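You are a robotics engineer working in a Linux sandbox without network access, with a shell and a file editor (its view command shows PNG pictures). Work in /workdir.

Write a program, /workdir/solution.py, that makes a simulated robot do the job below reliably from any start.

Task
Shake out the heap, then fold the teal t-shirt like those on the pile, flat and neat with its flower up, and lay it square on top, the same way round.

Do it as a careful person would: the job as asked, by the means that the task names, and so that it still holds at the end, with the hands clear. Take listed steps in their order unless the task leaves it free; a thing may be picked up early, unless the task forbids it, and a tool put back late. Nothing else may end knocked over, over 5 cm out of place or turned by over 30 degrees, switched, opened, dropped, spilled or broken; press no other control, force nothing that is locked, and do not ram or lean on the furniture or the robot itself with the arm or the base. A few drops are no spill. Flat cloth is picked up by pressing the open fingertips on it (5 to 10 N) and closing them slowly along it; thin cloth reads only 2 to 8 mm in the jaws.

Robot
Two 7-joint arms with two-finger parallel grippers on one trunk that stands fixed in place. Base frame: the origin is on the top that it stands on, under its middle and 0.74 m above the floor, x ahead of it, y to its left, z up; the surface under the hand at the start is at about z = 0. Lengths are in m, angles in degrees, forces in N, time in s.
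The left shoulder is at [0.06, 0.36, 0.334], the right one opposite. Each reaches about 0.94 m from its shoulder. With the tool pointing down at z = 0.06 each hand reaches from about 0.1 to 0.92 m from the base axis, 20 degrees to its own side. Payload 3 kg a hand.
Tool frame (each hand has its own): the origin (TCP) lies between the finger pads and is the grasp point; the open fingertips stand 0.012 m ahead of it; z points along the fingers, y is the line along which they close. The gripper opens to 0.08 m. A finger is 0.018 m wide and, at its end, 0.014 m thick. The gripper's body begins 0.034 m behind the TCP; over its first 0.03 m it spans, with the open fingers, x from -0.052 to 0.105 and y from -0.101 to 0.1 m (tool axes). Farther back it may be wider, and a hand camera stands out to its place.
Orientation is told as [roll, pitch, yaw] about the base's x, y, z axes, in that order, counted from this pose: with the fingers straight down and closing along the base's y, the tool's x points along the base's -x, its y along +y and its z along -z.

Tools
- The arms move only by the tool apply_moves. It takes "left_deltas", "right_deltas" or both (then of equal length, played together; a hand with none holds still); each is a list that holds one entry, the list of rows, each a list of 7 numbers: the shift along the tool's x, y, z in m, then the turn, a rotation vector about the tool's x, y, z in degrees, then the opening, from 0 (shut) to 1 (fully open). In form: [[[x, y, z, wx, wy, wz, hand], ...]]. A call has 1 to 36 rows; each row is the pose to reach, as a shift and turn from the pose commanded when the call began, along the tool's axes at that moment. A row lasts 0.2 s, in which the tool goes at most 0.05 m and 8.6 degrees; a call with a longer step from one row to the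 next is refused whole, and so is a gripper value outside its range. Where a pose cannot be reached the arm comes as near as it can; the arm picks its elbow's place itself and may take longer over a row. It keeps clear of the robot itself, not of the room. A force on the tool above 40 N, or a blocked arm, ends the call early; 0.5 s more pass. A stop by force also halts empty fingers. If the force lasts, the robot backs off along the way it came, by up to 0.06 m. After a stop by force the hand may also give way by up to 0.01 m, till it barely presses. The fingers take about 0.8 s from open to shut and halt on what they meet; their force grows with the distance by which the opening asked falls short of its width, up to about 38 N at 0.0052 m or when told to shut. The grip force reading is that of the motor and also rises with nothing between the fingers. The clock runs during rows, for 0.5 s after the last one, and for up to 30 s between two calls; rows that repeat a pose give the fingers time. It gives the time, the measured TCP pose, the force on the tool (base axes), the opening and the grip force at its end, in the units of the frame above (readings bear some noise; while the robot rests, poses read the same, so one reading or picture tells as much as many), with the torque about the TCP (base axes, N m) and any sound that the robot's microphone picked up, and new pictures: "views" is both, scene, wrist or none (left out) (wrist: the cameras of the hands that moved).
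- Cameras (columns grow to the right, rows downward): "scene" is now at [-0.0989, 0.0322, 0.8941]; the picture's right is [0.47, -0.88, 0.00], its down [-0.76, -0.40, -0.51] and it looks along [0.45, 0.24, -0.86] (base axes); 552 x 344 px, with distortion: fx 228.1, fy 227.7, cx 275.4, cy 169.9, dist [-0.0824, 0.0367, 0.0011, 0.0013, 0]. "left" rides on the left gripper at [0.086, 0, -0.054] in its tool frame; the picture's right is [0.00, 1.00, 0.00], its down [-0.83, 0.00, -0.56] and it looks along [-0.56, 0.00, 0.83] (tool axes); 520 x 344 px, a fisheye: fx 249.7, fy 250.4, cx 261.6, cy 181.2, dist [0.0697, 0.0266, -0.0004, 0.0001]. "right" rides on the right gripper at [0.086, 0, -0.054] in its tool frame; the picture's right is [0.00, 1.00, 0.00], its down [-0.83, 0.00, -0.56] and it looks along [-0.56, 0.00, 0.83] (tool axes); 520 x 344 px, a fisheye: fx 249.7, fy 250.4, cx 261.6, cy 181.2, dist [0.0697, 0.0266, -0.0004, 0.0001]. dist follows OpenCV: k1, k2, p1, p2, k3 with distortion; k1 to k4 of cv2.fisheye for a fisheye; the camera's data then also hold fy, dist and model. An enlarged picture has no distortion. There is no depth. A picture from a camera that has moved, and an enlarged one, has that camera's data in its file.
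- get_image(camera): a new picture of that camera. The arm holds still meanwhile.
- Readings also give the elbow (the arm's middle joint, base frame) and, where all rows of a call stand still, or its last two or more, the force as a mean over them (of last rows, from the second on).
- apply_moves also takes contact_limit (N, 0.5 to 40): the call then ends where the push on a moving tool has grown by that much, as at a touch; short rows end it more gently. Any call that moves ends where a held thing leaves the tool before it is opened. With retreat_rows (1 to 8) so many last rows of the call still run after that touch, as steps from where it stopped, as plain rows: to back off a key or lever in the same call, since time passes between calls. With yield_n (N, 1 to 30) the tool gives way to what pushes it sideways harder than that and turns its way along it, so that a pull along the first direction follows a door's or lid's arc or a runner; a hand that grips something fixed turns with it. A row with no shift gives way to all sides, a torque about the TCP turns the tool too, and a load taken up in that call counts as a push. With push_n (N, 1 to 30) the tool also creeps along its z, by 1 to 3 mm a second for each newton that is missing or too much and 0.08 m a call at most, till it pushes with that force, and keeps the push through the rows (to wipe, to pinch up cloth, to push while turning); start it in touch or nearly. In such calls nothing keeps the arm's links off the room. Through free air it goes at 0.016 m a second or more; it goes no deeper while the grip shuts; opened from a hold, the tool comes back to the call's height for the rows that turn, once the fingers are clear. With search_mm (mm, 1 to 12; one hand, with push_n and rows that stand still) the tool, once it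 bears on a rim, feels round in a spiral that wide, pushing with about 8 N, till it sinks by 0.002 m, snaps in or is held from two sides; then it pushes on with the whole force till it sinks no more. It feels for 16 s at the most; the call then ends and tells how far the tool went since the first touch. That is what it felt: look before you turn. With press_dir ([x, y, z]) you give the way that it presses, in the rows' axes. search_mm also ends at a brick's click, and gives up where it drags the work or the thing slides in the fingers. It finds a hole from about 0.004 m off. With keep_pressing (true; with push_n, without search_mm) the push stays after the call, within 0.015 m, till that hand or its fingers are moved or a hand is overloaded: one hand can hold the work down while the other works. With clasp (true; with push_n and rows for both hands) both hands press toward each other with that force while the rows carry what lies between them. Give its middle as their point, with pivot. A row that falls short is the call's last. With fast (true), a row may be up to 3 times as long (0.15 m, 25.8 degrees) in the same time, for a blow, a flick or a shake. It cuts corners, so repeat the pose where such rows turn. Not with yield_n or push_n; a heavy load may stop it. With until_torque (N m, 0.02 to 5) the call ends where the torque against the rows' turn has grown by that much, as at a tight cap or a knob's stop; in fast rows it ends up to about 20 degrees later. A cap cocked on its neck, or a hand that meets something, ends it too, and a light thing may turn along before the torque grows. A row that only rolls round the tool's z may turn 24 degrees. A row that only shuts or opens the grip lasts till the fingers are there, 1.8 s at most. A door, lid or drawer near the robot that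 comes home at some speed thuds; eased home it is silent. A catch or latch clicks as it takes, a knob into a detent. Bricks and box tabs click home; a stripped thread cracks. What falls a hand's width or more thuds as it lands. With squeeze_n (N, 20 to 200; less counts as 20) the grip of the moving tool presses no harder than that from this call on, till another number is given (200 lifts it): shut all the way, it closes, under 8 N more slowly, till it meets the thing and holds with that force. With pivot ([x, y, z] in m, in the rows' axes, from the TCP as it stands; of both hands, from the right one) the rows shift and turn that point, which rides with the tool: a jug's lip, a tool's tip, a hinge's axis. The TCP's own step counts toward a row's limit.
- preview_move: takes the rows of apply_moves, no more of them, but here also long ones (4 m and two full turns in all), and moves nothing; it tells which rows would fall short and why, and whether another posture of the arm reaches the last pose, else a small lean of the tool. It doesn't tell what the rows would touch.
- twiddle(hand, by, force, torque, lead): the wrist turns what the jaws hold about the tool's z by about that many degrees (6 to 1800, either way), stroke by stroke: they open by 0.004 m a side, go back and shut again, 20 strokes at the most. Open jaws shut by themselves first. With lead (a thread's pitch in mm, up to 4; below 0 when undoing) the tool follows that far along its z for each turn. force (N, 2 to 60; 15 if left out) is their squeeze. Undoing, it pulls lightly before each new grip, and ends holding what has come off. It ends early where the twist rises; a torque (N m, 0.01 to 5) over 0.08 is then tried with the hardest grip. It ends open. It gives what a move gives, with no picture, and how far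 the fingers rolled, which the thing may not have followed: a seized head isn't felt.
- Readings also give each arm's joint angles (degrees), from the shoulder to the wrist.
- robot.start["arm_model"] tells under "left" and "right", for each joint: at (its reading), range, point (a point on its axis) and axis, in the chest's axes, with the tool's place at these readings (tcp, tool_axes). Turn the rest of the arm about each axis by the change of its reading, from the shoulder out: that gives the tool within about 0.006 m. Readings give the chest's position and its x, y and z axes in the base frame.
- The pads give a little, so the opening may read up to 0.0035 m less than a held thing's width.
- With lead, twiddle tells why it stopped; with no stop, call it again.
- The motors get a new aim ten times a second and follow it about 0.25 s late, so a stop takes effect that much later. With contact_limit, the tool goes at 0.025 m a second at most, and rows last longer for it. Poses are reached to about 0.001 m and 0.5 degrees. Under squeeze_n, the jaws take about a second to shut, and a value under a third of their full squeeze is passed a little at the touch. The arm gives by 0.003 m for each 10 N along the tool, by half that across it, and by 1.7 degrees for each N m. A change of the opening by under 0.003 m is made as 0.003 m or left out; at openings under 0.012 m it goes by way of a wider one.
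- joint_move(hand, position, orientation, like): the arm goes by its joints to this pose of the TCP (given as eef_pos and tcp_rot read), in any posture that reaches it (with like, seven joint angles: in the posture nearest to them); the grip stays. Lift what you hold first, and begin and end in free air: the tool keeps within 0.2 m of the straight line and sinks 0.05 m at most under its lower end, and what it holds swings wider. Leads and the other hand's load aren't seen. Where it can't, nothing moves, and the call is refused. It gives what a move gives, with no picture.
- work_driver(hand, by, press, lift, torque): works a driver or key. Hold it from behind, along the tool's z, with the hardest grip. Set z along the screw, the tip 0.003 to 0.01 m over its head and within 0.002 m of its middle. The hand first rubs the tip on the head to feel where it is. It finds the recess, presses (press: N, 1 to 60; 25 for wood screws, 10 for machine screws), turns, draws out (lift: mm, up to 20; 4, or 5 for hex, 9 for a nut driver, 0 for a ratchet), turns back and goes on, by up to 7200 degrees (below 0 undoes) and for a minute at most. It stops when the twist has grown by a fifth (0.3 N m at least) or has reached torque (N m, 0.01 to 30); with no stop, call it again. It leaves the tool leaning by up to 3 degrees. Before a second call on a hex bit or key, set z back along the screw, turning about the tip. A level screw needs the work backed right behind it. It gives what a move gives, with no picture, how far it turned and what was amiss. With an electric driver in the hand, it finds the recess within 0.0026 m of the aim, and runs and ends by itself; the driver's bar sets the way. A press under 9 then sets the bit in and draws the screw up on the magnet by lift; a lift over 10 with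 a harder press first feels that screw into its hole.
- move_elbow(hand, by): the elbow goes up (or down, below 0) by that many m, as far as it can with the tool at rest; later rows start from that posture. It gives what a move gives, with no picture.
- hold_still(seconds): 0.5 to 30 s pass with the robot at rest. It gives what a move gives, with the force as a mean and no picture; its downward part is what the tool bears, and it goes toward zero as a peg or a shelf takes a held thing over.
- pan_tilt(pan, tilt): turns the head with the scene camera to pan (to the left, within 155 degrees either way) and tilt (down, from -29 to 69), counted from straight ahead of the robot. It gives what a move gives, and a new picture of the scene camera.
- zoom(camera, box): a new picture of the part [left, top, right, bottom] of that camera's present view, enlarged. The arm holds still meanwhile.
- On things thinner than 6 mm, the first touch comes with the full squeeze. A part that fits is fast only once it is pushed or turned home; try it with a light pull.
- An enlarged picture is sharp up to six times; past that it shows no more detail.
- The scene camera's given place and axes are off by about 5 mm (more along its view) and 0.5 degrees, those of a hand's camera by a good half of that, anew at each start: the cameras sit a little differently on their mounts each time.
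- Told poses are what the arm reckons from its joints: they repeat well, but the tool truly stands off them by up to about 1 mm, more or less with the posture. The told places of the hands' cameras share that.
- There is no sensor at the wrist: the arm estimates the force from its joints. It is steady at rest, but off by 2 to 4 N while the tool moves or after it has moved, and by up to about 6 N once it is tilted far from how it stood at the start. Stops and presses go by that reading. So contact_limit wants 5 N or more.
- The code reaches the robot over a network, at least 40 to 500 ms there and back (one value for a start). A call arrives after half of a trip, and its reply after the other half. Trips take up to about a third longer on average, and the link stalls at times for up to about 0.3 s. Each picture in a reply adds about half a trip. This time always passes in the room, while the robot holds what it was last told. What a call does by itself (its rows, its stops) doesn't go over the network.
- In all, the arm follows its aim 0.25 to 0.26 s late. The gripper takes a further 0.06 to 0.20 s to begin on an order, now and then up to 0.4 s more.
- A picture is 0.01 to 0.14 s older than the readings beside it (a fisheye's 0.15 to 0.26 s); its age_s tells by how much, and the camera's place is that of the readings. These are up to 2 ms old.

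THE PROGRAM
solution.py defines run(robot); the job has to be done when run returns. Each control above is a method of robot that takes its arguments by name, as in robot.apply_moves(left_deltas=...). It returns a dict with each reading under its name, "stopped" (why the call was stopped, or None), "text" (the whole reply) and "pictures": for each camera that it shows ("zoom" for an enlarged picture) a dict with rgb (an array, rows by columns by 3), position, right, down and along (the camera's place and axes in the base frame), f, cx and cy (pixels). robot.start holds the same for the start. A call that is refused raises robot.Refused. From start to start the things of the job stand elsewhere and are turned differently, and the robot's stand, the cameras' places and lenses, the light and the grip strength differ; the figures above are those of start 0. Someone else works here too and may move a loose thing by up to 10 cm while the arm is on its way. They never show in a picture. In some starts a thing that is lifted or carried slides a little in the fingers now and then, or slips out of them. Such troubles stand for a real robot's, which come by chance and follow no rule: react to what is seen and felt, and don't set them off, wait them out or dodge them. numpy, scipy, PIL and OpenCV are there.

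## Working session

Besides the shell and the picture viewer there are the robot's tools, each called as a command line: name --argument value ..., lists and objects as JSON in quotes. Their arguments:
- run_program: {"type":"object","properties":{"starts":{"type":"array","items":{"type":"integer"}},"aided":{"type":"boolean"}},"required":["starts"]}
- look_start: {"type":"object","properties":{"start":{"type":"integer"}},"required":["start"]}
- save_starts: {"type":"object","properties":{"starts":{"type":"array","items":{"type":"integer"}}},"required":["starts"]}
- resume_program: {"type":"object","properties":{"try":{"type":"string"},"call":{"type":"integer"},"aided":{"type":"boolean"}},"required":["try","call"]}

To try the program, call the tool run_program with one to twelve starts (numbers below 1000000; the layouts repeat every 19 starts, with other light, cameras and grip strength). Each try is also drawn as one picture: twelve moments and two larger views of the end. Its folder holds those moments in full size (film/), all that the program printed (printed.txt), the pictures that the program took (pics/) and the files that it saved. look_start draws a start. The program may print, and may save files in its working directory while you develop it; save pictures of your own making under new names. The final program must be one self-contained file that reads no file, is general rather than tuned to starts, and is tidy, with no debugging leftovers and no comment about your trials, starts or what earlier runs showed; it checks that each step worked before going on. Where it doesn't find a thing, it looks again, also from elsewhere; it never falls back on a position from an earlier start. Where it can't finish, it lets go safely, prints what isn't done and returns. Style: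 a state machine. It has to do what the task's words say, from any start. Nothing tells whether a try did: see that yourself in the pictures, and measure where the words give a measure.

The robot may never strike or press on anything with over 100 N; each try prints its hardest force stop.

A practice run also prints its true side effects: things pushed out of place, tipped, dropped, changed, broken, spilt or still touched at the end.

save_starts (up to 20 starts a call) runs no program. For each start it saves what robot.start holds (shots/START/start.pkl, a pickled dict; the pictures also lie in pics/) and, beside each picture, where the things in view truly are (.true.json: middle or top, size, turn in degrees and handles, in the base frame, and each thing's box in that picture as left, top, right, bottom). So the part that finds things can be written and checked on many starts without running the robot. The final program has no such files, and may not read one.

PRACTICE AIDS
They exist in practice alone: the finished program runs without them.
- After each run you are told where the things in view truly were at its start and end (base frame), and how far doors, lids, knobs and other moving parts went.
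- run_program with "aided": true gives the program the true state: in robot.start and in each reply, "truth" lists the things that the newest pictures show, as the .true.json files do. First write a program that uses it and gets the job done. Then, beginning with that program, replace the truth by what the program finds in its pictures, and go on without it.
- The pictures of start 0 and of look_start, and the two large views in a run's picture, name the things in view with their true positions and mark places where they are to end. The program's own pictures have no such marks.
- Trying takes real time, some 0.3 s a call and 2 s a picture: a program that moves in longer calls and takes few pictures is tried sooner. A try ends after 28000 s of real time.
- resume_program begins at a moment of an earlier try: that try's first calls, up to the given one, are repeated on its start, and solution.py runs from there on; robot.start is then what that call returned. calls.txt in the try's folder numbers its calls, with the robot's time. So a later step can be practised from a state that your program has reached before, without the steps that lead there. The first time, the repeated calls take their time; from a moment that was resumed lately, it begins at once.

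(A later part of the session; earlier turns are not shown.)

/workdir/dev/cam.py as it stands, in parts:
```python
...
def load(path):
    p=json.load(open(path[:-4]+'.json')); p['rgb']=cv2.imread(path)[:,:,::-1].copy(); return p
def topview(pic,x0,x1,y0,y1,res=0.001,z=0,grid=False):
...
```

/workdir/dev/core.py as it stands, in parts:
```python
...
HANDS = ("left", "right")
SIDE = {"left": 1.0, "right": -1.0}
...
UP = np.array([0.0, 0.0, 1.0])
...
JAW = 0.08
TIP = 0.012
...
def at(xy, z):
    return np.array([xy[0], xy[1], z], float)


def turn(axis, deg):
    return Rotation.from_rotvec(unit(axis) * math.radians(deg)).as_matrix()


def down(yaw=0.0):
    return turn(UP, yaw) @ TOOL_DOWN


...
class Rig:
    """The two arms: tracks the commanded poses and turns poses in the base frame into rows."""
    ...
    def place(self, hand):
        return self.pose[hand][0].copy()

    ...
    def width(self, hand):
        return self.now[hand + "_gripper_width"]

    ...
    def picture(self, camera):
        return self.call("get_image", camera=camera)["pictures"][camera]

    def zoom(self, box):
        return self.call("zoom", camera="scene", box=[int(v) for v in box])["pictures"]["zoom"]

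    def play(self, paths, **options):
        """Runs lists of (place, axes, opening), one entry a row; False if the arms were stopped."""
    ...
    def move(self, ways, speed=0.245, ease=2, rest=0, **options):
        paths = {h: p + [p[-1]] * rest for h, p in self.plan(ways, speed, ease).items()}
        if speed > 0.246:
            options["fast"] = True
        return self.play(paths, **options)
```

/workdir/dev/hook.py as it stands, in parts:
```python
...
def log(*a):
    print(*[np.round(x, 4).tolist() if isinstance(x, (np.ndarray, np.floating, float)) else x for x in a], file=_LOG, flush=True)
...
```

```bash
cd /workdir; cat dev/core.py; echo ------; cat dev/hook.py; echo ------; cat dev/x.py; echo -----; cat dev/e4.py; echo -----; cat dev/e5.py
```

```text
import math

import cv2
import numpy as np
from scipy.spatial.transform import Rotation

HANDS = ("left", "right")
SIDE = {"left": 1.0, "right": -1.0}
OTHER = {"left": "right", "right": "left"}
UP = np.array([0.0, 0.0, 1.0])
TOOL_DOWN = np.diag([-1.0, 1.0, -1.0])
JAW = 0.08
TIP = 0.012


def unit(v):
    v = np.asarray(v, float)
    return v / (np.linalg.norm(v) + 1e-12)


def heading(deg):
    return np.array([math.cos(math.radians(deg)), math.sin(math.radians(deg))])


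def angle_of(v):
    return math.degrees(math.atan2(v[1], v[0]))


def wrap(deg):
    return (deg + 180.0) % 360.0 - 180.0


def at(xy, z):
    return np.array([xy[0], xy[1], z], float)


def turn(axis, deg):
    return Rotation.from_rotvec(unit(axis) * math.radians(deg)).as_matrix()


def down(yaw=0.0):
    return turn(UP, yaw) @ TOOL_DOWN


def level(azimuth, rise=0.0):
    z = at(heading(azimuth) * math.cos(math.radians(rise)), math.sin(math.radians(rise)))
    y = unit(np.cross(z, UP))
    return np.column_stack([np.cross(y, z), y, z])


def project(pic, points):
    d = np.asarray(points, float) - pic["position"]
    x, y, z = d @ pic["right"], d @ pic["down"], d @ pic["along"]
    k = pic.get("dist")
    if pic.get("model") == "fisheye":
        r = np.hypot(x, y) + 1e-12
        a = np.arctan2(r, z)
        a2 = np.minimum(a * a, 3.0)
        s = a * (1 + a2 * (k[0] + a2 * (k[1] + a2 * (k[2] + a2 * k[3])))) / r
        u, v = x * s, y * s
    else:
        z = np.maximum(z, 1e-3)
        u, v = x / z, y / z
        if k is not None:
            r2 = np.minimum(u * u + v * v, 2.5)
            s = 1 + r2 * (k[0] + r2 * (k[1] + r2 * k[4]))
            u, v = (u * s + 2 * k[2] * u * v + k[3] * (r2 + 2 * u * u),
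                    v * s + k[2] * (r2 + 2 * v * v) + 2 * k[3] * u * v)
    return np.stack([pic["f"] * u + pic["cx"], pic.get("fy", pic["f"]) * v + pic["cy"]], -1)


def rays(pic, pixels):
    pixels = np.asarray(pixels, float).reshape(-1, 1, 2)
    lens = np.array([[pic["f"], 0, pic["cx"]], [0, pic.get("fy", pic["f"]), pic["cy"]], [0, 0, 1.0]])
    k = None if pic.get("dist") is None else np.asarray(pic["dist"], float)
    undo = cv2.fisheye.undistortPoints if pic.get("model") == "fisheye" else cv2.undistortPoints
    n = undo(pixels, lens, k).reshape(-1, 2)
    d = n[:, :1] * pic["right"] + n[:, 1:] * pic["down"] + pic["along"]
    return d / np.linalg.norm(d, axis=1, keepdims=True)


def on_plane(pic, pixels, point, normal=UP):
    d = rays(pic, pixels)
    return pic["position"] + d * (((point - pic["position"]) @ normal) / (d @ normal))[:, None]


def crossing(origins, directions):
    across = [np.eye(3) - np.outer(d, d) for d in directions]
    p = np.linalg.solve(sum(across) + 1e-9 * np.eye(3), sum(a @ o for a, o in zip(across, origins)))
    return p, max(np.linalg.norm(a @ (p - o)) for a, o in zip(across, origins))


def sample(image, pixels):
    u, v = np.rint(pixels[..., 0]).astype(int), np.rint(pixels[..., 1]).astype(int)
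    inside = (u >= 0) & (v >= 0) & (u < image.shape[1]) & (v < image.shape[0])
    return np.where(inside, image[v.clip(0, image.shape[0] - 1), u.clip(0, image.shape[1] - 1)], 0)


def disc(radius):
    return cv2.getStructuringElement(cv2.MORPH_ELLIPSE, (2 * radius + 1,) * 2)


def teal(rgb):
    r, g, b = cv2.split(cv2.GaussianBlur(rgb.astype(np.float32), (0, 0), 0.8))
    cyan = np.minimum(g, b)
    mask = (r < 0.72 * g - 2) & (r < 0.78 * b - 2) & (b < 1.5 * g) & (g < 1.5 * b)
    mask |= (cyan > 240) & (r < cyan - 30)
    return cv2.morphologyEx(mask.astype(np.uint8), cv2.MORPH_OPEN, np.ones((2, 2), np.uint8))


def outlines(mask, close=2):
    mask = cv2.morphologyEx(mask, cv2.MORPH_CLOSE, disc(close))
    found, _ = cv2.findContours(mask, cv2.RETR_EXTERNAL, cv2.CHAIN_APPROX_NONE)
    return sorted((c[:, 0] for c in found), key=lambda c: -cv2.contourArea(c))


def filled(outline, shape):
    return cv2.fillPoly(np.zeros(shape[:2], np.uint8), [outline], 1)


def hanging_outline(pic, grip):
    """The outline of the teal patch that lies most along the plumb line under the grip."""
    plumb = project(pic, grip - np.linspace(0.03, 0.4, 38)[:, None] * UP)
    best, most = None, 0
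    for c in outlines(teal(pic["rgb"]))[:4]:
        if cv2.contourArea(c) > 400:
            score = sample(cv2.dilate(filled(c, pic["rgb"].shape), disc(12)), plumb).sum()
            if score > most:
                best, most = c, score
    return best


def low_tips(pic, outline, grip):
    """Rays to the downward tips of a hanging outline, the lowest first."""
    z = on_plane(pic, outline, grip, unit((grip - pic["position"]) * [1, 1, 0]))[:, 2]
    around = np.min([np.roll(z, k) for k in range(-18, 19)], axis=0)
    tips = [i for i in np.argsort(z) if z[i] <= around[i] and z[i] < z.min() + 0.06]
    return [rays(pic, outline[(np.abs(outline - outline[i]).max(1) < 12) & (z < z[i] + 0.002)].mean(0))[0]
            for i in tips[:4]]


def lowest_tip(views, grip):
    """The lowest tip of the cloth hanging from the grip, and the middle of the cloth just over it."""
    edges = [hanging_outline(p, grip) for p in views]
    if any(e is None for e in edges):
        return None
    a, b = views[-2:]
    masks = [filled(e, p["rgb"].shape) for e, p in zip(edges, views)]
    loose = cv2.dilate(masks[0], disc(10))
    best = None
    for i, da in enumerate(low_tips(a, edges[-2], grip)):
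        for j, db in enumerate(low_tips(b, edges[-1], grip)):
            p, gap = crossing([a["position"], b["position"]], [da, db])
            off = np.linalg.norm((p - grip)[:2])
            cost = p[2] + 4 * gap + 0.004 * (i + j) + max(0, off - 0.1) + 0.03 * (1 - sample(loose, project(views[0], p)))
            if gap < 0.012 and off < 0.16 and (best is None or cost < best[0]):
                best = cost, p
    if best is None:
        return None
    tip = middle = best[1]
    grid = np.mgrid[-0.03:0.0301:0.002, -0.03:0.0301:0.002].reshape(2, -1).T
    grid = grid[np.hypot(*grid.T) < 0.03]
    for rise in (0.008, 0.015, 0.022):
        cut = np.column_stack([middle[:2] + grid * (0.4 + 25 * rise), np.full(len(grid), tip[2] + rise)])
        inside = (sample(masks[-2], project(a, cut)) > 0) & (sample(masks[-1], project(b, cut)) > 0)
        middle = cut[inside].mean(0) if inside.any() else at(middle, tip[2] + rise)
    return tip, middle


class Rig:
    """The two arms: tracks the commanded poses and turns poses in the base frame into rows."""

    def __init__(self, robot):
        self.robot = robot
        self.now = robot.start
        self.pose = {h: self.measured(h) for h in HANDS}
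        self.grip = {h: 1.0 if self.width(h) > 0.015 else 0.0 for h in HANDS}

    def measured(self, hand):
        turned = Rotation.from_euler("xyz", self.now[hand + "_tcp_rot"], degrees=True).as_matrix()
        return np.array(self.now[hand + "_eef_pos"], float), turned @ TOOL_DOWN

    def place(self, hand):
        return self.pose[hand][0].copy()

    def axes(self, hand):
        return self.pose[hand][1]

    def width(self, hand):
        return self.now[hand + "_gripper_width"]

    def holds(self, hand):
        return self.grip[hand] == 0.0 and self.width(hand) > 0.0008

    def call(self, tool, **options):
        reply = getattr(self.robot, tool)(**options)
        if "left_eef_pos" in reply:
            self.now = reply
        return reply

    def picture(self, camera):
        return self.call("get_image", camera=camera)["pictures"][camera]

    def zoom(self, box):
        return self.call("zoom", camera="scene", box=[int(v) for v in box])["pictures"]["zoom"]

    def play(self, paths, **options):
        """Runs lists of (place, axes, opening), one entry a row; False if the arms were stopped."""
        count = max(len(p) for p in paths.values())
        for first in range(0, count, 36):
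            rows, ends = {}, {}
            for hand, path in paths.items():
                part = (list(path) + [path[-1]] * (count - len(path)))[first:first + 36]
                p0, r0 = self.pose[hand]
                rows[hand + "_deltas"] = [[
                    [*map(float, r0.T @ (p - p0)),
                     *map(float, Rotation.from_matrix(r0.T @ r).as_rotvec(degrees=True)), float(g)]
                    for p, r, g in part]]
                ends[hand] = part[-1]
            self.call("apply_moves", **rows, **options)
            for hand, (p, r, g) in ends.items():
                short = np.linalg.norm(self.measured(hand)[0] - p) > 0.008
                unsure = self.now["stopped"] or short or "push_n" in options
                self.pose[hand], self.grip[hand] = self.measured(hand) if unsure else (p, r), g
            if self.now["stopped"]:
                return False
        return True

    def plan(self, ways, speed=0.3, ease=2, start=None):
        """Rows for hands that pass their lists of (place, axes, opening) in step; None keeps a value."""
        knots = {}
        for hand, way in ways.items():
            knots[hand] = [start[hand][-1] if start and hand in start else (*self.pose[hand], self.grip[hand])]
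            for point in way if isinstance(way, list) else [way]:
                point = (*point, None, None)[:3]
                knots[hand].append(tuple(o if n is None else n for o, n in zip(knots[hand][-1], point)))
        count = max(len(k) for k in knots.values())
        spins, times = {}, np.zeros(count)
        for hand, k in knots.items():
            k += [k[-1]] * (count - len(k))
            spins[hand] = [Rotation.from_matrix(a[1].T @ b[1]).as_rotvec() for a, b in zip(k, k[1:])]
            for i, spin in enumerate(spins[hand]):
                times[i + 1] = max(times[i + 1], 0.2, np.linalg.norm(np.subtract(k[i + 1][0], k[i][0])) / (0.2 * speed),
                                   np.linalg.norm(spin) / (0.2 * max(0.72, 2.9 * speed)))
        times = np.cumsum(times)
        steps = math.ceil(times[-1])
        progress = np.cumsum(np.convolve(np.full(steps, times[-1] / steps), np.full(ease, 1 / ease)))
        paths = {}
        for hand, k in knots.items():
            paths[hand] = list(start[hand]) if start and hand in start else []
            for t in progress:
                i = min(int(np.searchsorted(times, t, "right")) - 1, count - 2)
                s = min(1.0, (t - times[i]) / (times[i + 1] - times[i]))
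                paths[hand].append((np.add(k[i][0], s * np.subtract(k[i + 1][0], k[i][0])),
                                    k[i][1] @ Rotation.from_rotvec(s * spins[hand][i]).as_matrix(), k[i + 1][2]))
        return paths

    def move(self, ways, speed=0.245, ease=2, rest=0, **options):
        paths = {h: p + [p[-1]] * rest for h, p in self.plan(ways, speed, ease).items()}
        if speed > 0.246:
            options["fast"] = True
        return self.play(paths, **options)
------


import time as _time, json as _json
_T0 = _time.time()
_call = Rig.call
TRUTH = {}
_LOG = open('log.txt', 'w')
def log(*a):
    print(*[np.round(x, 4).tolist() if isinstance(x, (np.ndarray, np.floating, float)) else x for x in a], file=_LOG, flush=True)
def _traced(self, tool, **o):
    r = _call(self, tool, **o)
    self.n = getattr(self, 'n', 0) + 1
    for t in r.get('truth') or []:
        TRUTH[t['name']] = t
    if 'left_eef_pos' in r:
        f = lambda v: ' '.join('%.3f' % x for x in v)
        g = lambda v: ' '.join('%.0f' % x for x in v)
        notes = [l[:150] for l in r['text'].split('\n') if any(w in l for w in ('leant', 'stopped', 'short', 'sound', 'thud', 'could not', 'near as', 'reach', 'slower', 'longer'))]
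        n = len((o.get('left_deltas') or o.get('right_deltas') or [[]])[0])
        log('#%d %s n=%d t=%.1f w=%.0f' % (self.n, tool[:5], n, r['t'], _time.time() - _T0),
              *['| %s %s F %s w %.4f q %s' % (h[0], f(r[h + '_eef_pos']), ' '.join('%.1f' % x for x in r[h + '_contact_force']), r[h + '_gripper_width'], g(r[h + '_joint angles'])) for h in HANDS if h + '_deltas' in o or o.get('hand') == h], *(['!!'] + notes if notes else []))
    t = [t for t in r.get('truth') or [] if t['name'] == 'teal t-shirt']
    if t and r.get('pictures'):
        log('#%d TRUE' % self.n, _json.dumps({k: t[0].get(k) for k in ('own_corners', 'neck', 'top_z', 'lies_open')}))
    return r
Rig.call = _traced
------

def lean(yaw, tilt):
    """fingers down, closing across heading yaw; tilt>0 points the fingers toward the camera side"""
    return down(yaw) @ turn([0, 1, 0], tilt)

def pinch(g, spots, opening=0.04, press=0.0015, shift=None, force=None, n=5):
    o = opening / JAW
    zs = {h: TIP * -R[2, 2] + 0.009 * abs(R[2, 0]) for h, (xy, R) in spots.items()}
    g.move({h: [(at(xy, 0.05), R, o), (at(xy, zs[h] + 0.006), R, o)] for h, (xy, R) in spots.items()}, speed=0.2)
    paths = {}
    for h, (xy, R) in spots.items():
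        s = np.zeros(2) if shift is None else shift[h]
        z = zs[h] - press if force is None else zs[h] + 0.002
        paths[h] = [(at(xy, zs[h] + 0.002), R, o), (at(xy, z), R, o), (at(xy, z), R, o)] + [(at(xy + s * min(1, k / n) + [0.0003 * (k % 2), 0], z), R, max(0, o * (1 - k / n))) for k in range(1, n + 3)]
    g.play(paths, **({} if force is None else {'push_n': force}))
    log('PINCH', [(h, g.width(h)) for h in spots])

def away(g):
    g.move({h: [(g.place(h) + 0.07 * UP,), ([0.45, SIDE[h] * 0.38, 0.36], down(0))] for h in HANDS}, speed=0.35)

def look(g):
    p = g.zoom([150, 100, 400, 270]); return np.array(TRUTH['teal t-shirt']['own_corners'])
-----


def regrasp(g, A, B, axis):
    """A holds on the axis; B takes the lowest tip."""
    R = level(-105 * SIDE[B], 15); z = R[:, 2]
    for attempt in range(3):
        grip = g.place(A)
        sc = g.zoom([76, 0, 476, 280])
        o = hanging_outline(sc, grip)
        zt = np.clip(on_plane(sc, o, grip, np.array([1., 0, 0]))[:, 2].min(), 0.2, grip[2] - 0.15)
        base = at(grip, zt) - 0.19 * z * [1, 1, 0] - 0.05 * UP
        g.move({B: (base + [0.05, 0, 0], R, 1.0)}, speed=0.4, views='wrist'); a = g.now['pictures'][B]
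        g.move({B: (base - [0.05, 0, 0], R, 1.0)}, speed=0.4, views='wrist'); b = g.now['pictures'][B]
        sc = g.zoom([76, 0, 476, 280])
        res = lowest_tip([sc, a, b], grip)
        q = np.array(TRUTH['teal t-shirt']['own_corners'])
        print('TIP', zt, res, 'true', int(np.argmin(q[:, 2])), q[np.argmin(q[:, 2])])
        if res is None: continue
        tip, mid = res
        p = mid + 0.003 * z
        g.move({B: [(p - 0.09 * z,), (p,)]}, speed=0.2, ease=1)
        g.move({B: (None, None, 0.0)}, ease=1)
        if g.holds(B): return grip[2] - mid[2]
        print('MISS')
        g.move({B: (p - 0.15 * z, None, 1.0)})
    raise RuntimeError('no grasp')

def pinch(g, spots, variant, opening=0.04):
    """spots: hand -> (xy, R); hands are above already"""
    hs = list(spots)
    o = opening / JAW
    g.move({h: [(at(xy, 0.04), R, o), (at(xy, 0.017), R, o)] for h, (xy, R) in spots.items()}, speed=0.2)
    if variant == 0:
        paths = {h: [(at(xy, 0.0125), R, o), (at(xy, 0.0105), R, o)] + [(at(xy + [0.0002 * (k % 2), 0], 0.0105), R, max(0, o * (1 - k / 5))) for k in range(0, 8)] for h, (xy, R) in spots.items()}
        g.play(paths)
    else:
        paths = {h: [(at(xy, 0.015), R, o)] * 3 + [(at(xy + [0.0002 * (k % 2), 0], 0.015), R, max(0, o * (1 - k / 5))) for k in range(0, 8)] for h, (xy, R) in spots.items()}
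        g.play(paths, push_n=7)
    print('PINCH', variant, [(h, g.width(h)) for h in hs])

def run(robot):
    g = Rig(robot)
    var = int(round(robot.start['left_eef_pos'][2] * 1e4)) % 2
    c = np.array([t for t in robot.start['truth'] if t['name'] == 'teal t-shirt'][0]['centre'])
    A, B = ('left', 'right') if c[1] < 0 else ('right', 'left')
    yc = -0.12 if c[1] < 0 else 0.0
    xf = 0.745 if c[0] > 0.15 else 0.645
    ax = np.array([xf - 0.30 + (0.03 if xf < 0.7 else 0), yc * 0.5])
    H = {h: level(-105 * SIDE[h], 15) for h in HANDS}
    g.move({A: (at(c[:2] + [0.03, 0.03 * SIDE[A]], 0.22), down(-60 * SIDE[A])), B: ([ax[0], 0.22 * SIDE[B] + ax[1], 0.4], down(-80 * SIDE[B]))}, speed=0.4)
    g.call('pan_tilt', pan=0, tilt=50)
    g.move({B: ([ax[0] + 0.06, 0.24 * SIDE[B] + ax[1], 0.35], H[B])}, speed=0.4)
    g.move({A: (at(c[:2] + [0.015, 0], 0.055),)})
    g.move({A: (None, None, 0.0)}, ease=1)
    g.move({A: [(at(c[:2] + [0.05, 0], 0.3),), (at(ax, 0.62),)]}, speed=0.35, ease=5)
    L = regrasp(g, A, B, ax)
    g.move({A: [(at(ax + [0, 0.13 * SIDE[A]], 0.55), level(-95 * SIDE[A], -50)), (at(ax + [0, 0.12 * SIDE[A]], 0.6), level(-100 * SIDE[A], -10))], B: [(at(ax + [0, 0.07 * SIDE[B]], 0.5), level(-100 * SIDE[B], 0)), (at(ax, 0.75), level(-100 * SIDE[B], -20))]}, speed=0.35, ease=3)
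    g.move({A: (None, None, 1.0)}, ease=1)
    g.move({A: [(at(ax + [0.04, 0.22 * SIDE[A]], 0.55),), (at(ax + [0.1, 0.2 * SIDE[A]], 0.28), H[A])]}, speed=0.35, rest=3)
    A, B = B, A
    L = regrasp(g, A, B, ax)
    span = L + 0.03
    print('L', L)
    xd = xf - 0.17
    g.move({h: (at([xd - 0.22, yc + SIDE[h] * span / 2], 0.36), level(-100 * SIDE[h], -35)) for h in HANDS}, speed=0.3, ease=3, rest=2)
    g.zoom([76, 20, 476, 300])
    g.move({h: [(at([xd - 0.24, yc + SIDE[h] * span / 2], 0.24),), (at([xd - 0.11, yc + SIDE[h] * span / 2], 0.09), level(-92 * SIDE[h], -55)), (at([xd, yc + SIDE[h] * span / 2], 0.03), level(-90 * SIDE[h], -70))] for h in HANDS}, speed=0.2, ease=2)
    g.zoom([76, 20, 476, 300])
    q = np.array(TRUTH['teal t-shirt']['own_corners'])
    held = {h: int(np.argmin(np.linalg.norm(q - g.place(h), axis=1))) for h in HANDS}
    print('HELD', held, [np.linalg.norm(q[held[h]] - g.place(h)) for h in HANDS])
    if (held['left'] >= 2) + (held['right'] >= 2) != 1: return
    K = 'left' if held['left'] >= 2 else 'right'; M = OTHER[K]
    s2 = q[5 - held[K]][:2]
    g.move({M: (None, None, 0.6)}, ease=1)
    inward = unit(np.array(TRUTH['teal t-shirt']['centre'][:2]) - s2)
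    xy = s2 + 0.025 * inward
    R = turn([-(xy[1] - 0.36 * SIDE[M]), xy[0] - 0.06, 0], 12) @ down(-80 * SIDE[M])
    g.move({M: [(g.place(M) + 0.08 * UP,), (at(xy + [0.03, 0], 0.1), R)]})
    pinch(g, {M: (xy, R)}, var)
    g.move({M: [(at(xy + [0.05, 0], 0.15),), (at([xf - 0.4, yc + SIDE[M] * 0.2], 0.48), level(-90 * SIDE[M], -60))], K: [(g.place(K) + [-0.05, -0.05 * SIDE[K], 0.13],), (at([xf - 0.4, yc + SIDE[K] * 0.2], 0.48), level(-90 * SIDE[K], -60))]}, speed=0.3, ease=3, rest=3)
    g.zoom([76, 0, 476, 280])
    if not g.holds(M): return
    g.move({h: [(at([xf - 0.46, yc + SIDE[h] * 0.205], 0.33),), (at([xf - 0.35, yc + SIDE[h] * 0.205], 0.15),), (at([xf - 0.25, yc + SIDE[h] * 0.205], 0.06),), (at([xf - 0.18, yc + SIDE[h] * 0.205], 0.025), level(-90 * SIDE[h], -75))] for h in HANDS}, speed=0.2)
    g.zoom([76, 20, 476, 300])
    g.move({h: (None, None, 0.6) for h in HANDS}, ease=1)
    g.move({h: [(g.place(h) + 0.08 * UP,), (at([xf - 0.25, min(0.2, yc + SIDE[h] * 0.36)], 0.4),)] for h in HANDS}, speed=0.35)
    g.zoom([146, 70, 426, 260])
-----

def run(robot):
    g = Rig(robot)
    q = look(g)
    C = {'left': q[1][:2], 'right': q[0][:2]}
    sp = {h: (C[h] + [0.015, -0.028 * SIDE[h]], lean(0, 15)) for h in HANDS}
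    g.move({h: (at(sp[h][0] + [0.03, 0], 0.1), sp[h][1], 0.5) for h in HANDS}, speed=0.35, views='wrist')
    pinch(g, sp)
    g.picture('left'); look(g)
    w = np.linalg.norm(sp['left'][0] - sp['right'][0]) / 2
    P = lambda h, x, z: np.array([x, SIDE[h] * w, z])
    g.move({h: [(P(h, 0.42, 0.15),), (P(h, 0.55, 0.5), lean(0, 0))] for h in HANDS}, speed=0.24, ease=3, rest=2)
    g.zoom([76, 0, 476, 280])
    path = {h: [(P(h, 0.55, z), g.axes(h), 0.) for z in (0.57, 0.57, 0.48, 0.48, 0.57, 0.57, 0.48, 0.48, 0.5, 0.5)] for h in HANDS}
    g.play(path, fast=True)
    g.zoom([76, 0, 476, 280])
    g.move({h: [(P(h, 0.65, 0.46),), (P(h, 0.65, 0.43),), (P(h, 0.6, 0.36),), (P(h, 0.34, 0.09), lean(0, 20)), (P(h, 0.25, 0.025), lean(0, 25))] for h in HANDS}, speed=0.18, ease=3)
    look(g)
    g.move({h: (None, None, 0.5) for h in HANDS}, ease=1)
    g.move({h: (g.place(h) + [0.02, 0, 0.05],) for h in HANDS})
    away(g); look(g)
    g.move({'left': ([0.55, 0.0, 0.33], lean(0, 34), 1.0)}, speed=0.35); g.picture('left')
    away(g)
```

```bash
cd /workdir; cat dev/mont.py; cat dev/cam.py; cat dev/kin.py; python3 dev/mont.py pics/m.png 3 runs/007_start3/pics/*.png
```

```text
import sys,cv2,numpy as np,glob
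def mont(files,out,cols=3,size=(552,344)):
    ims=[]
    for f in files:
        im=cv2.resize(cv2.imread(f),size) if isinstance(f,str) else cv2.resize(f,size)
        if isinstance(f,str): cv2.putText(im,'/'.join(f.split('/')[1:]).replace('pics/',''),(3,14),0,.45,(0,255,255),1)
        ims.append(im)
    while len(ims)%cols: ims.append(ims[0]*0)
    cv2.imwrite(out,np.vstack([np.hstack(ims[i:i+cols]) for i in range(0,len(ims),cols)]))
if __name__=='__main__':
    mont(sys.argv[3:],sys.argv[1],int(sys.argv[2]))
import numpy as np, cv2, json
def project(pic,P):
    P=np.asarray(P,float); d=P-np.asarray(pic['position'])
    x,y,z=d@np.asarray(pic['right']),d@np.asarray(pic['down']),d@np.asarray(pic['along'])
    k=pic.get('dist'); fx=pic['f']; fy=pic.get('fy',fx)
    if pic.get('model')=='fisheye':
        r=np.hypot(x,y)+1e-12; th=np.arctan2(r,z); t2=th*th
        s=th*(1+t2*(k[0]+t2*(k[1]+t2*(k[2]+t2*k[3]))))/r
        u,v=x*s,y*s
    else:
        z=np.maximum(z,1e-6); u,v=x/z,y/z
        if k is not None:
            r2=np.minimum(u*u+v*v,9); s=1+r2*(k[0]+r2*(k[1]+r2*k[4]))
            u,v=u*s+2*k[2]*u*v+k[3]*(r2+2*u*u),v*s+k[2]*(r2+2*v*v)+2*k[3]*u*v
    return np.stack([fx*u+pic['cx'],fy*v+pic['cy']],-1)
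def rays(pic,uv):
    uv=np.asarray(uv,float).reshape(-1,1,2); fx=pic['f']; fy=pic.get('fy',fx)
    K=np.array([[fx,0,pic['cx']],[0,fy,pic['cy']],[0,0,1.]]); k=pic.get('dist')
    if pic.get('model')=='fisheye': n=cv2.fisheye.undistortPoints(uv,K,np.array(k,float))
    else: n=cv2.undistortPoints(uv,K,None if k is None else np.array(k,float))
    n=n.reshape(-1,2)
    d=n[:,:1]*np.asarray(pic['right'])+n[:,1:]*np.asarray(pic['down'])+np.asarray(pic['along'])
    return d/np.linalg.norm(d,axis=1,keepdims=True)
def ground(pic,uv,z=0):
    d=rays(pic,uv); c=np.asarray(pic['position']); return c+d*((z-c[2])/d[:,2:])
def load(path):
    p=json.load(open(path[:-4]+'.json')); p['rgb']=cv2.imread(path)[:,:,::-1].copy(); return p
def topview(pic,x0,x1,y0,y1,res=0.001,z=0,grid=False):
    xs=np.arange(x1,x0,-res); ys=np.arange(y1,y0,-res)
    X,Y=np.meshgrid(xs,ys,indexing='ij'); uv=project(pic,np.stack([X,Y,X*0+z],-1)).astype(np.float32)
    im=cv2.remap(pic['rgb'],uv[...,0],uv[...,1],cv2.INTER_CUBIC)
    if grid:
        for x in np.arange(np.ceil(x0*10),x1*10)/10:
            r=int(round((x1-x)/res)); o=im.copy(); cv2.line(o,(0,r),(im.shape[1],r),(255,0,0),1); im=cv2.addWeighted(im,.7,o,.3,0); cv2.putText(im,'%.1f'%x,(2,r-2),0,.45,(255,255,0),1)
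        for y in np.arange(np.ceil(y0*10),y1*10)/10:
            c=int(round((y1-y)/res)); o=im.copy(); cv2.line(o,(c,0),(c,im.shape[0]),(255,0,0),1); im=cv2.addWeighted(im,.7,o,.3,0); cv2.putText(im,'%.1f'%y,(c+2,12),0,.45,(255,255,0),1)
    return im
import numpy as np
from scipy.spatial.transform import Rotation as Rot
def skew(a): return np.array([[0,-a[2],a[1]],[a[2],0,-a[0]],[-a[1],a[0],0]])
class Arm:
    def __init__(s,start,h):
        m=start['arm_model'][h]; c=np.array(start['chest position'])
        s.at=np.array(m['at']); s.lo,s.hi=np.array(m['range']).T
        s.pt=np.array(m['point'])+c; s.ax=np.array(m['axis']); s.ax/=np.linalg.norm(s.ax,axis=1,keepdims=True)
        s.tcp=np.array(m['tcp'])+c; s.R=np.array(m['tool_axes']).T
        s.K=[skew(a) for a in s.ax]; s.K2=[k@k for k in s.K]
    def fk(s,q):
        R=np.eye(3); t=np.zeros(3); P=np.empty((7,3)); A=np.empty((7,3))
        d=np.radians(q-s.at)
        for i in range(7):
            P[i]=R@s.pt[i]+t; A[i]=R@s.ax[i]
            R=R@(np.eye(3)+np.sin(d[i])*s.K[i]+(1-np.cos(d[i]))*s.K2[i]); t=P[i]-R@s.pt[i]
        return R@s.tcp+t,R@s.R,P,A
    def ik(s,p,R,q,it=40,margin=2):
        q=np.array(q,float)
        for _ in range(it):
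            a,Ra,P,A=s.fk(q); E=R@Ra.T
            w=Rot.from_matrix(E).as_rotvec()
            e=np.r_[p-a,0.3*w]
            if np.abs(e).max()<5e-4: break
            J=np.vstack([np.cross(A,a-P).T,0.3*A.T])
            for _ in range(3):
                dq=np.degrees(J.T@np.linalg.solve(J@J.T+1e-4*np.eye(6),e)); dq*=min(1,20/(np.abs(dq).max()+1e-9))
                bad=((q<=s.lo+margin+1e-6)&(dq<0))|((q>=s.hi-margin-1e-6)&(dq>0))
                if not bad.any(): break
                J[:,bad]=0
            q=np.clip(q+dq,s.lo+margin,s.hi-margin)
        return q,np.abs(e).max()
```

View /workdir/pics/m.png

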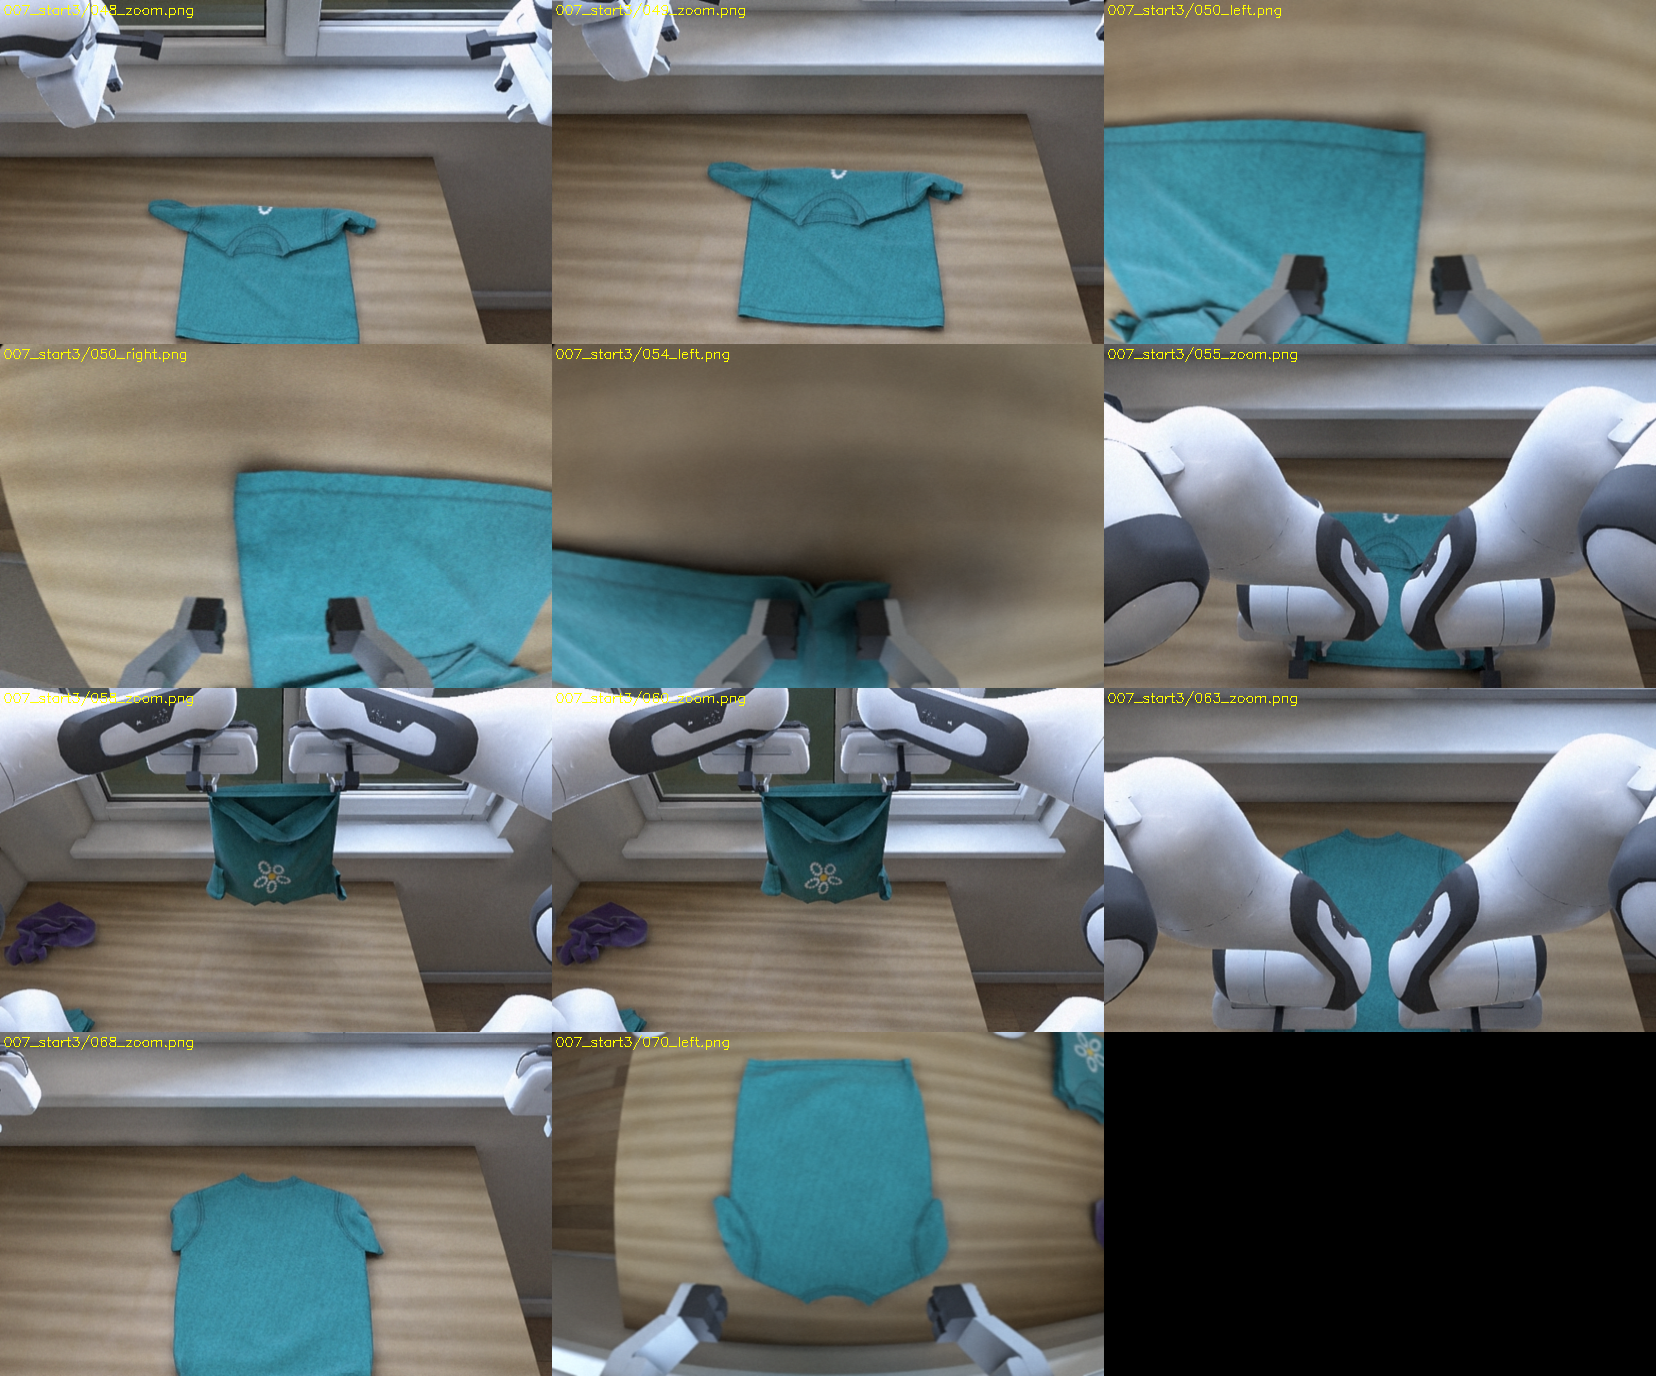

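```bash
cd /workdir; tail -25 runs/007_start3/calls.txt | cut -c1-400; cat runs/007_start3/printed.txt; cat > /tmp/tv.py <<'E'
import sys; sys.path.insert(0,'/workdir/dev')
from cam import *
a=topview(load('runs/007_start3/pics/070_left.png'),0.15,0.75,-0.3,0.3,0.001,0.003,True)
b=topview(load('runs/007_start3/pics/068_zoom.png'),0.15,0.75,-0.3,0.3,0.001,0.003,True)
c=topview(load('runs/007_start3/pics/049_zoom.png'),0.15,0.75,-0.3,0.3,0.001,0.003,True)
cv2.imwrite('pics/m.png',np.hstack([a,b,c])[:,:,::-1])
E
python3 /tmp/tv.py
```

```text
31 65.7 s zoom
32 69.6 s apply_moves
33 69.8 s zoom
34 71.3 s apply_moves
35 73.7 s apply_moves
36 73.9 s zoom
37 74.1 s zoom
38 76.6 s apply_moves
39 78.3 s apply_moves
40 80.3 s apply_moves
41 80.5 s get_image
42 80.7 s zoom
43 84.7 s apply_moves
44 84.8 s zoom
45 87.6 s apply_moves
46 87.7 s zoom
47 92.9 s apply_moves
48 93.0 s zoom
49 94.4 s apply_moves
50 95.6 s apply_moves
51 98.0 s apply_moves
52 98.2 s zoom
53 100.4 s apply_moves
54 100.6 s get_image
55 102.9 s apply_moves
```

View /workdir/pics/m.png

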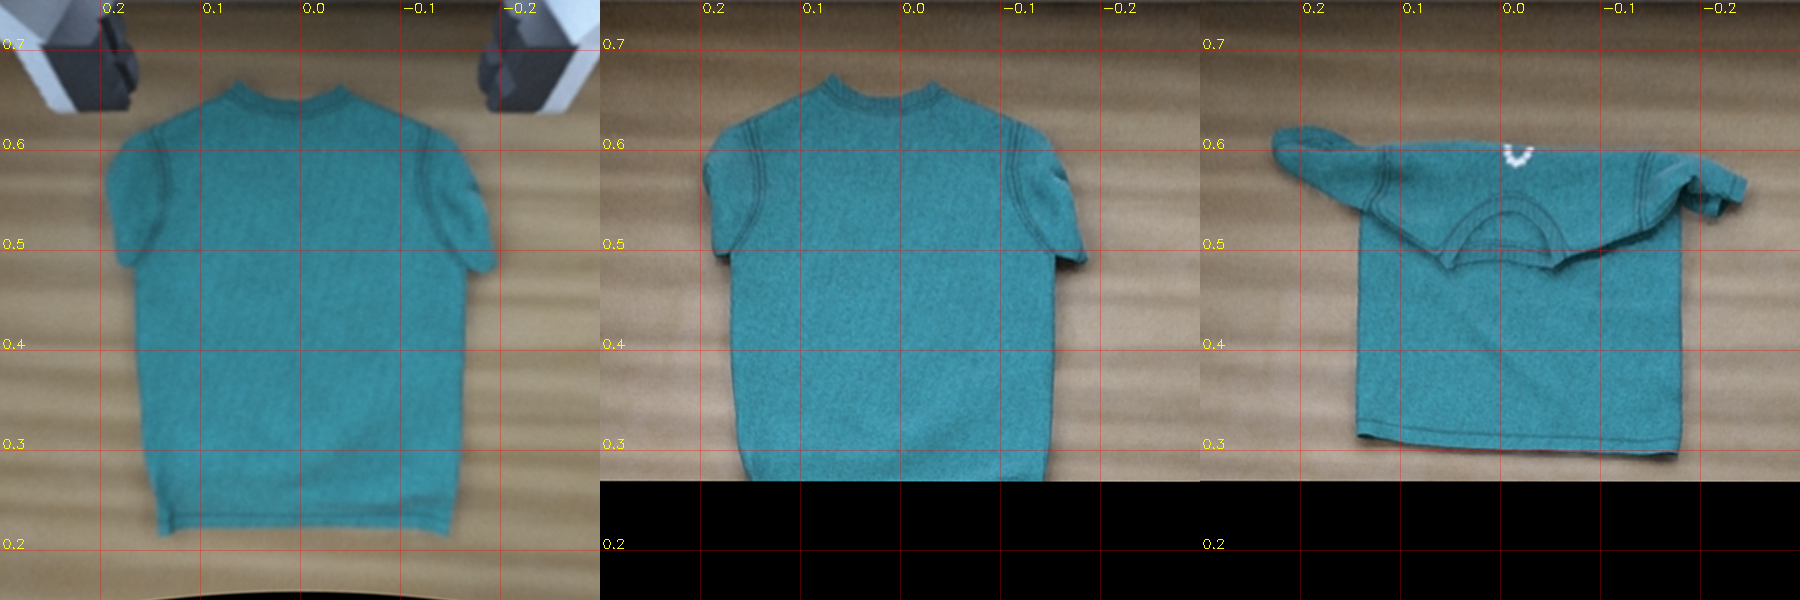

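```bash
cd /workdir; python3 - <<'E'
import re
s=open('dev/hook.py').read()
s=s.replace("notes = [l[:150]","notes = [l[:420]")
s=s.replace("{k: t[0].get(k) for k in ('own_corners', 'neck', 'top_z', 'lies_open')}","{k: v for k, v in t[0].items() if k not in ('name', 'box', 'boxes')}")
open('dev/hook.py','w').write(s)
E
cat > dev/x.py <<'E'

def lean(yaw, tilt):
    """fingers down, closing across heading yaw; tilt>0 points the fingers toward the camera side"""
    return down(yaw) @ turn([0, 1, 0], tilt)

def tipz(R):
    return TIP * -R[2, 2] + 0.009 * abs(R[2, 0])

def pinch(g, spots, opening=0.04, shift=None, force=7, n=5):
    o = opening / JAW
    zs = {h: tipz(R) for h, (xy, R) in spots.items()}
    g.move({h: [(at(xy, 0.06), R, o), (at(xy, zs[h] + 0.008), R, o)] for h, (xy, R) in spots.items()}, speed=0.2)
    paths = {}
    for h, (xy, R) in spots.items():
        s = np.zeros(2) if shift is None else shift[h]
        z = zs[h] + 0.008
        paths[h] = [(at(xy, z), R, o)] * 5 + [(at(xy + s * min(1, k / n) + [0.0003 * (k % 2), 0], z), R, max(0, o * (1 - k / n))) for k in range(1, n + 3)]
    g.play(paths, push_n=force)
    log('PINCH', [(h, g.width(h)) for h in spots])
    log(g.now['text'])

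def away(g):
    g.move({h: [(g.place(h) + 0.07 * UP,), ([0.45, SIDE[h] * 0.38, 0.36], down(0))] for h in HANDS}, speed=0.35)

def look(g):
    return g.zoom([160, 105, 390, 290])
E
cat > dev/e6.py <<'E'

def run(robot):
    g = Rig(robot)
    C = {'left': np.array([0.607, 0.135]), 'right': np.array([0.607, -0.112])}
    Rr = {h: lean(-90 * SIDE[h], 0) for h in HANDS}
    sp = {h: (C[h], Rr[h]) for h in HANDS}
    g.move({h: (at(sp[h][0] - [0.03, 0], 0.12), sp[h][1], 0.5) for h in HANDS}, speed=0.35)
    pinch(g, sp, shift={h: np.array([-0.02, 0]) for h in HANDS})
    g.picture('left'); look(g)
    w = np.linalg.norm(sp['left'][0] - sp['right'][0]) / 2
    P = lambda h, x, z: np.array([x, SIDE[h] * w, z])
    g.move({h: [(P(h, 0.52, 0.15),), (P(h, 0.3, 0.48),)] for h in HANDS}, speed=0.24, ease=3, rest=2)
    g.zoom([76, 0, 476, 280])
    g.move({h: [(P(h, 0.24, 0.42),), (P(h, 0.25, 0.36),), (P(h, 0.5, 0.09),), (P(h, 0.6, 0.02),)] for h in HANDS}, speed=0.18, ease=3)
    look(g)
    g.move({h: (None, None, 0.4) for h in HANDS}, ease=1)
    away(g); look(g)
E
cat dev/core.py dev/hook.py dev/x.py dev/e6.py > solution.py
```

```text
(no output)
```

resume_program --try "007_start3" --call 55 --aided true

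```text
start 3: the program crashed; ended at 107 s after 3 calls; force stops 2, the hardest at 50 N; side effects: none; picture: runs/008_start3/film.png
truly, at the start (base frame, m): teal t-shirt middle [0.206, 0.091, 0.032], its own corners (two of the hem, then the upper outer ends) [[0.285, 0.095, 0.001], [0.213, 0.086, 0.001], [0.157, 0.189, 0.001], [0.261, 0.014, 0.001]], the middle of its top edge [0.122, 0.113, 0.005], 21% lying open; purple cloth middle [0.518, 0.683, 0.016], its own corners [[0.483, 0.795, 0.001], [0.429, 0.661, 0.013], [0.491, 0.526, 0.022], [0.628, 0.707, 0.001]], 37% lying open; folded teal t-shirt middle [0.182, 0.556, 0.031], turned -100.0 degrees; folded teal t-shirt middle [0.192, 0.553, 0.01], turned -102.0 degrees
truly, at the end (base frame, m): teal t-shirt middle [0.455, 0.004, 0.006], its own corners (two of the hem, then the upper outer ends) [[0.232, -0.133, 0.005], [0.24, 0.124, 0.002], [0.536, 0.152, 0.001], [0.52, -0.15, 0.001]], the middle of its top edge [0.651, 0.011, 0.002], 89% lying open
truly, parts that move: window handle turns from 0 (shut) to 90 (open) degrees: 0 at the start, 0 to 0 on the way, 0 at the end
Traceback (most recent call last):
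  File "solution.py", line 322, in run
    pinch(g, sp, shift={h: np.array([-0.02, 0]) for h in HANDS})
    ~~~~~^^^^^^^^^^^^^^^^^^^^^^^^^^^^^^^^^^^^^^^^^^^^^^^^^^^^^^^
  File "solution.py", line 306, in pinch
    g.play(paths, push_n=force)
    ~~~~~~^^^^^^^^^^^^^^^^^^^^^
  File "solution.py", line 220, in play
    self.call("apply_moves", **rows, **options)
    ~~~~~~~~~^^^^^^^^^^^^^^^^^^^^^^^^^^^^^^^^^^
  File "solution.py", line 273, in _traced
    r = _call(self, tool, **o)
  File "solution.py", line 196, in call
    reply = getattr(self.robot, tool)(**options)
Refused: row 1 steps farther than a row can; nothing moved
```

```bash
cd /workdir; cat runs/008_start3/log.txt; tail -4 runs/008_start3/calls.txt
```

```text
#1 apply n=9 t=105.4 w=128 | l 0.577 0.135 0.120 F 1.2 -0.2 0.3 w 0.0400 q 64 28 -40 123 29 39 -86 | r 0.579 -0.112 0.120 F -1.4 -0.5 0.9 w 0.0403 q 45 24 -19 122 13 36 -73
#2 apply n=4 t=106.6 w=130 | l 0.591 0.135 0.093 F 0.7 -0.3 0.3 w 0.0400 q 61 33 -37 120 33 37 -89 | r 0.591 -0.111 0.093 F -1.2 0.4 0.6 w 0.0403 q 44 29 -19 119 16 35 -76 !! stopped in row 3 (right hand): the force on the tool passed its limit at 50 N (the readings are from after the stop); the commanded pose is now the measured one
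54 100.6 s get_image
55 102.9 s apply_moves
56 105.4 s apply_moves
57 106.6 s apply_moves
```

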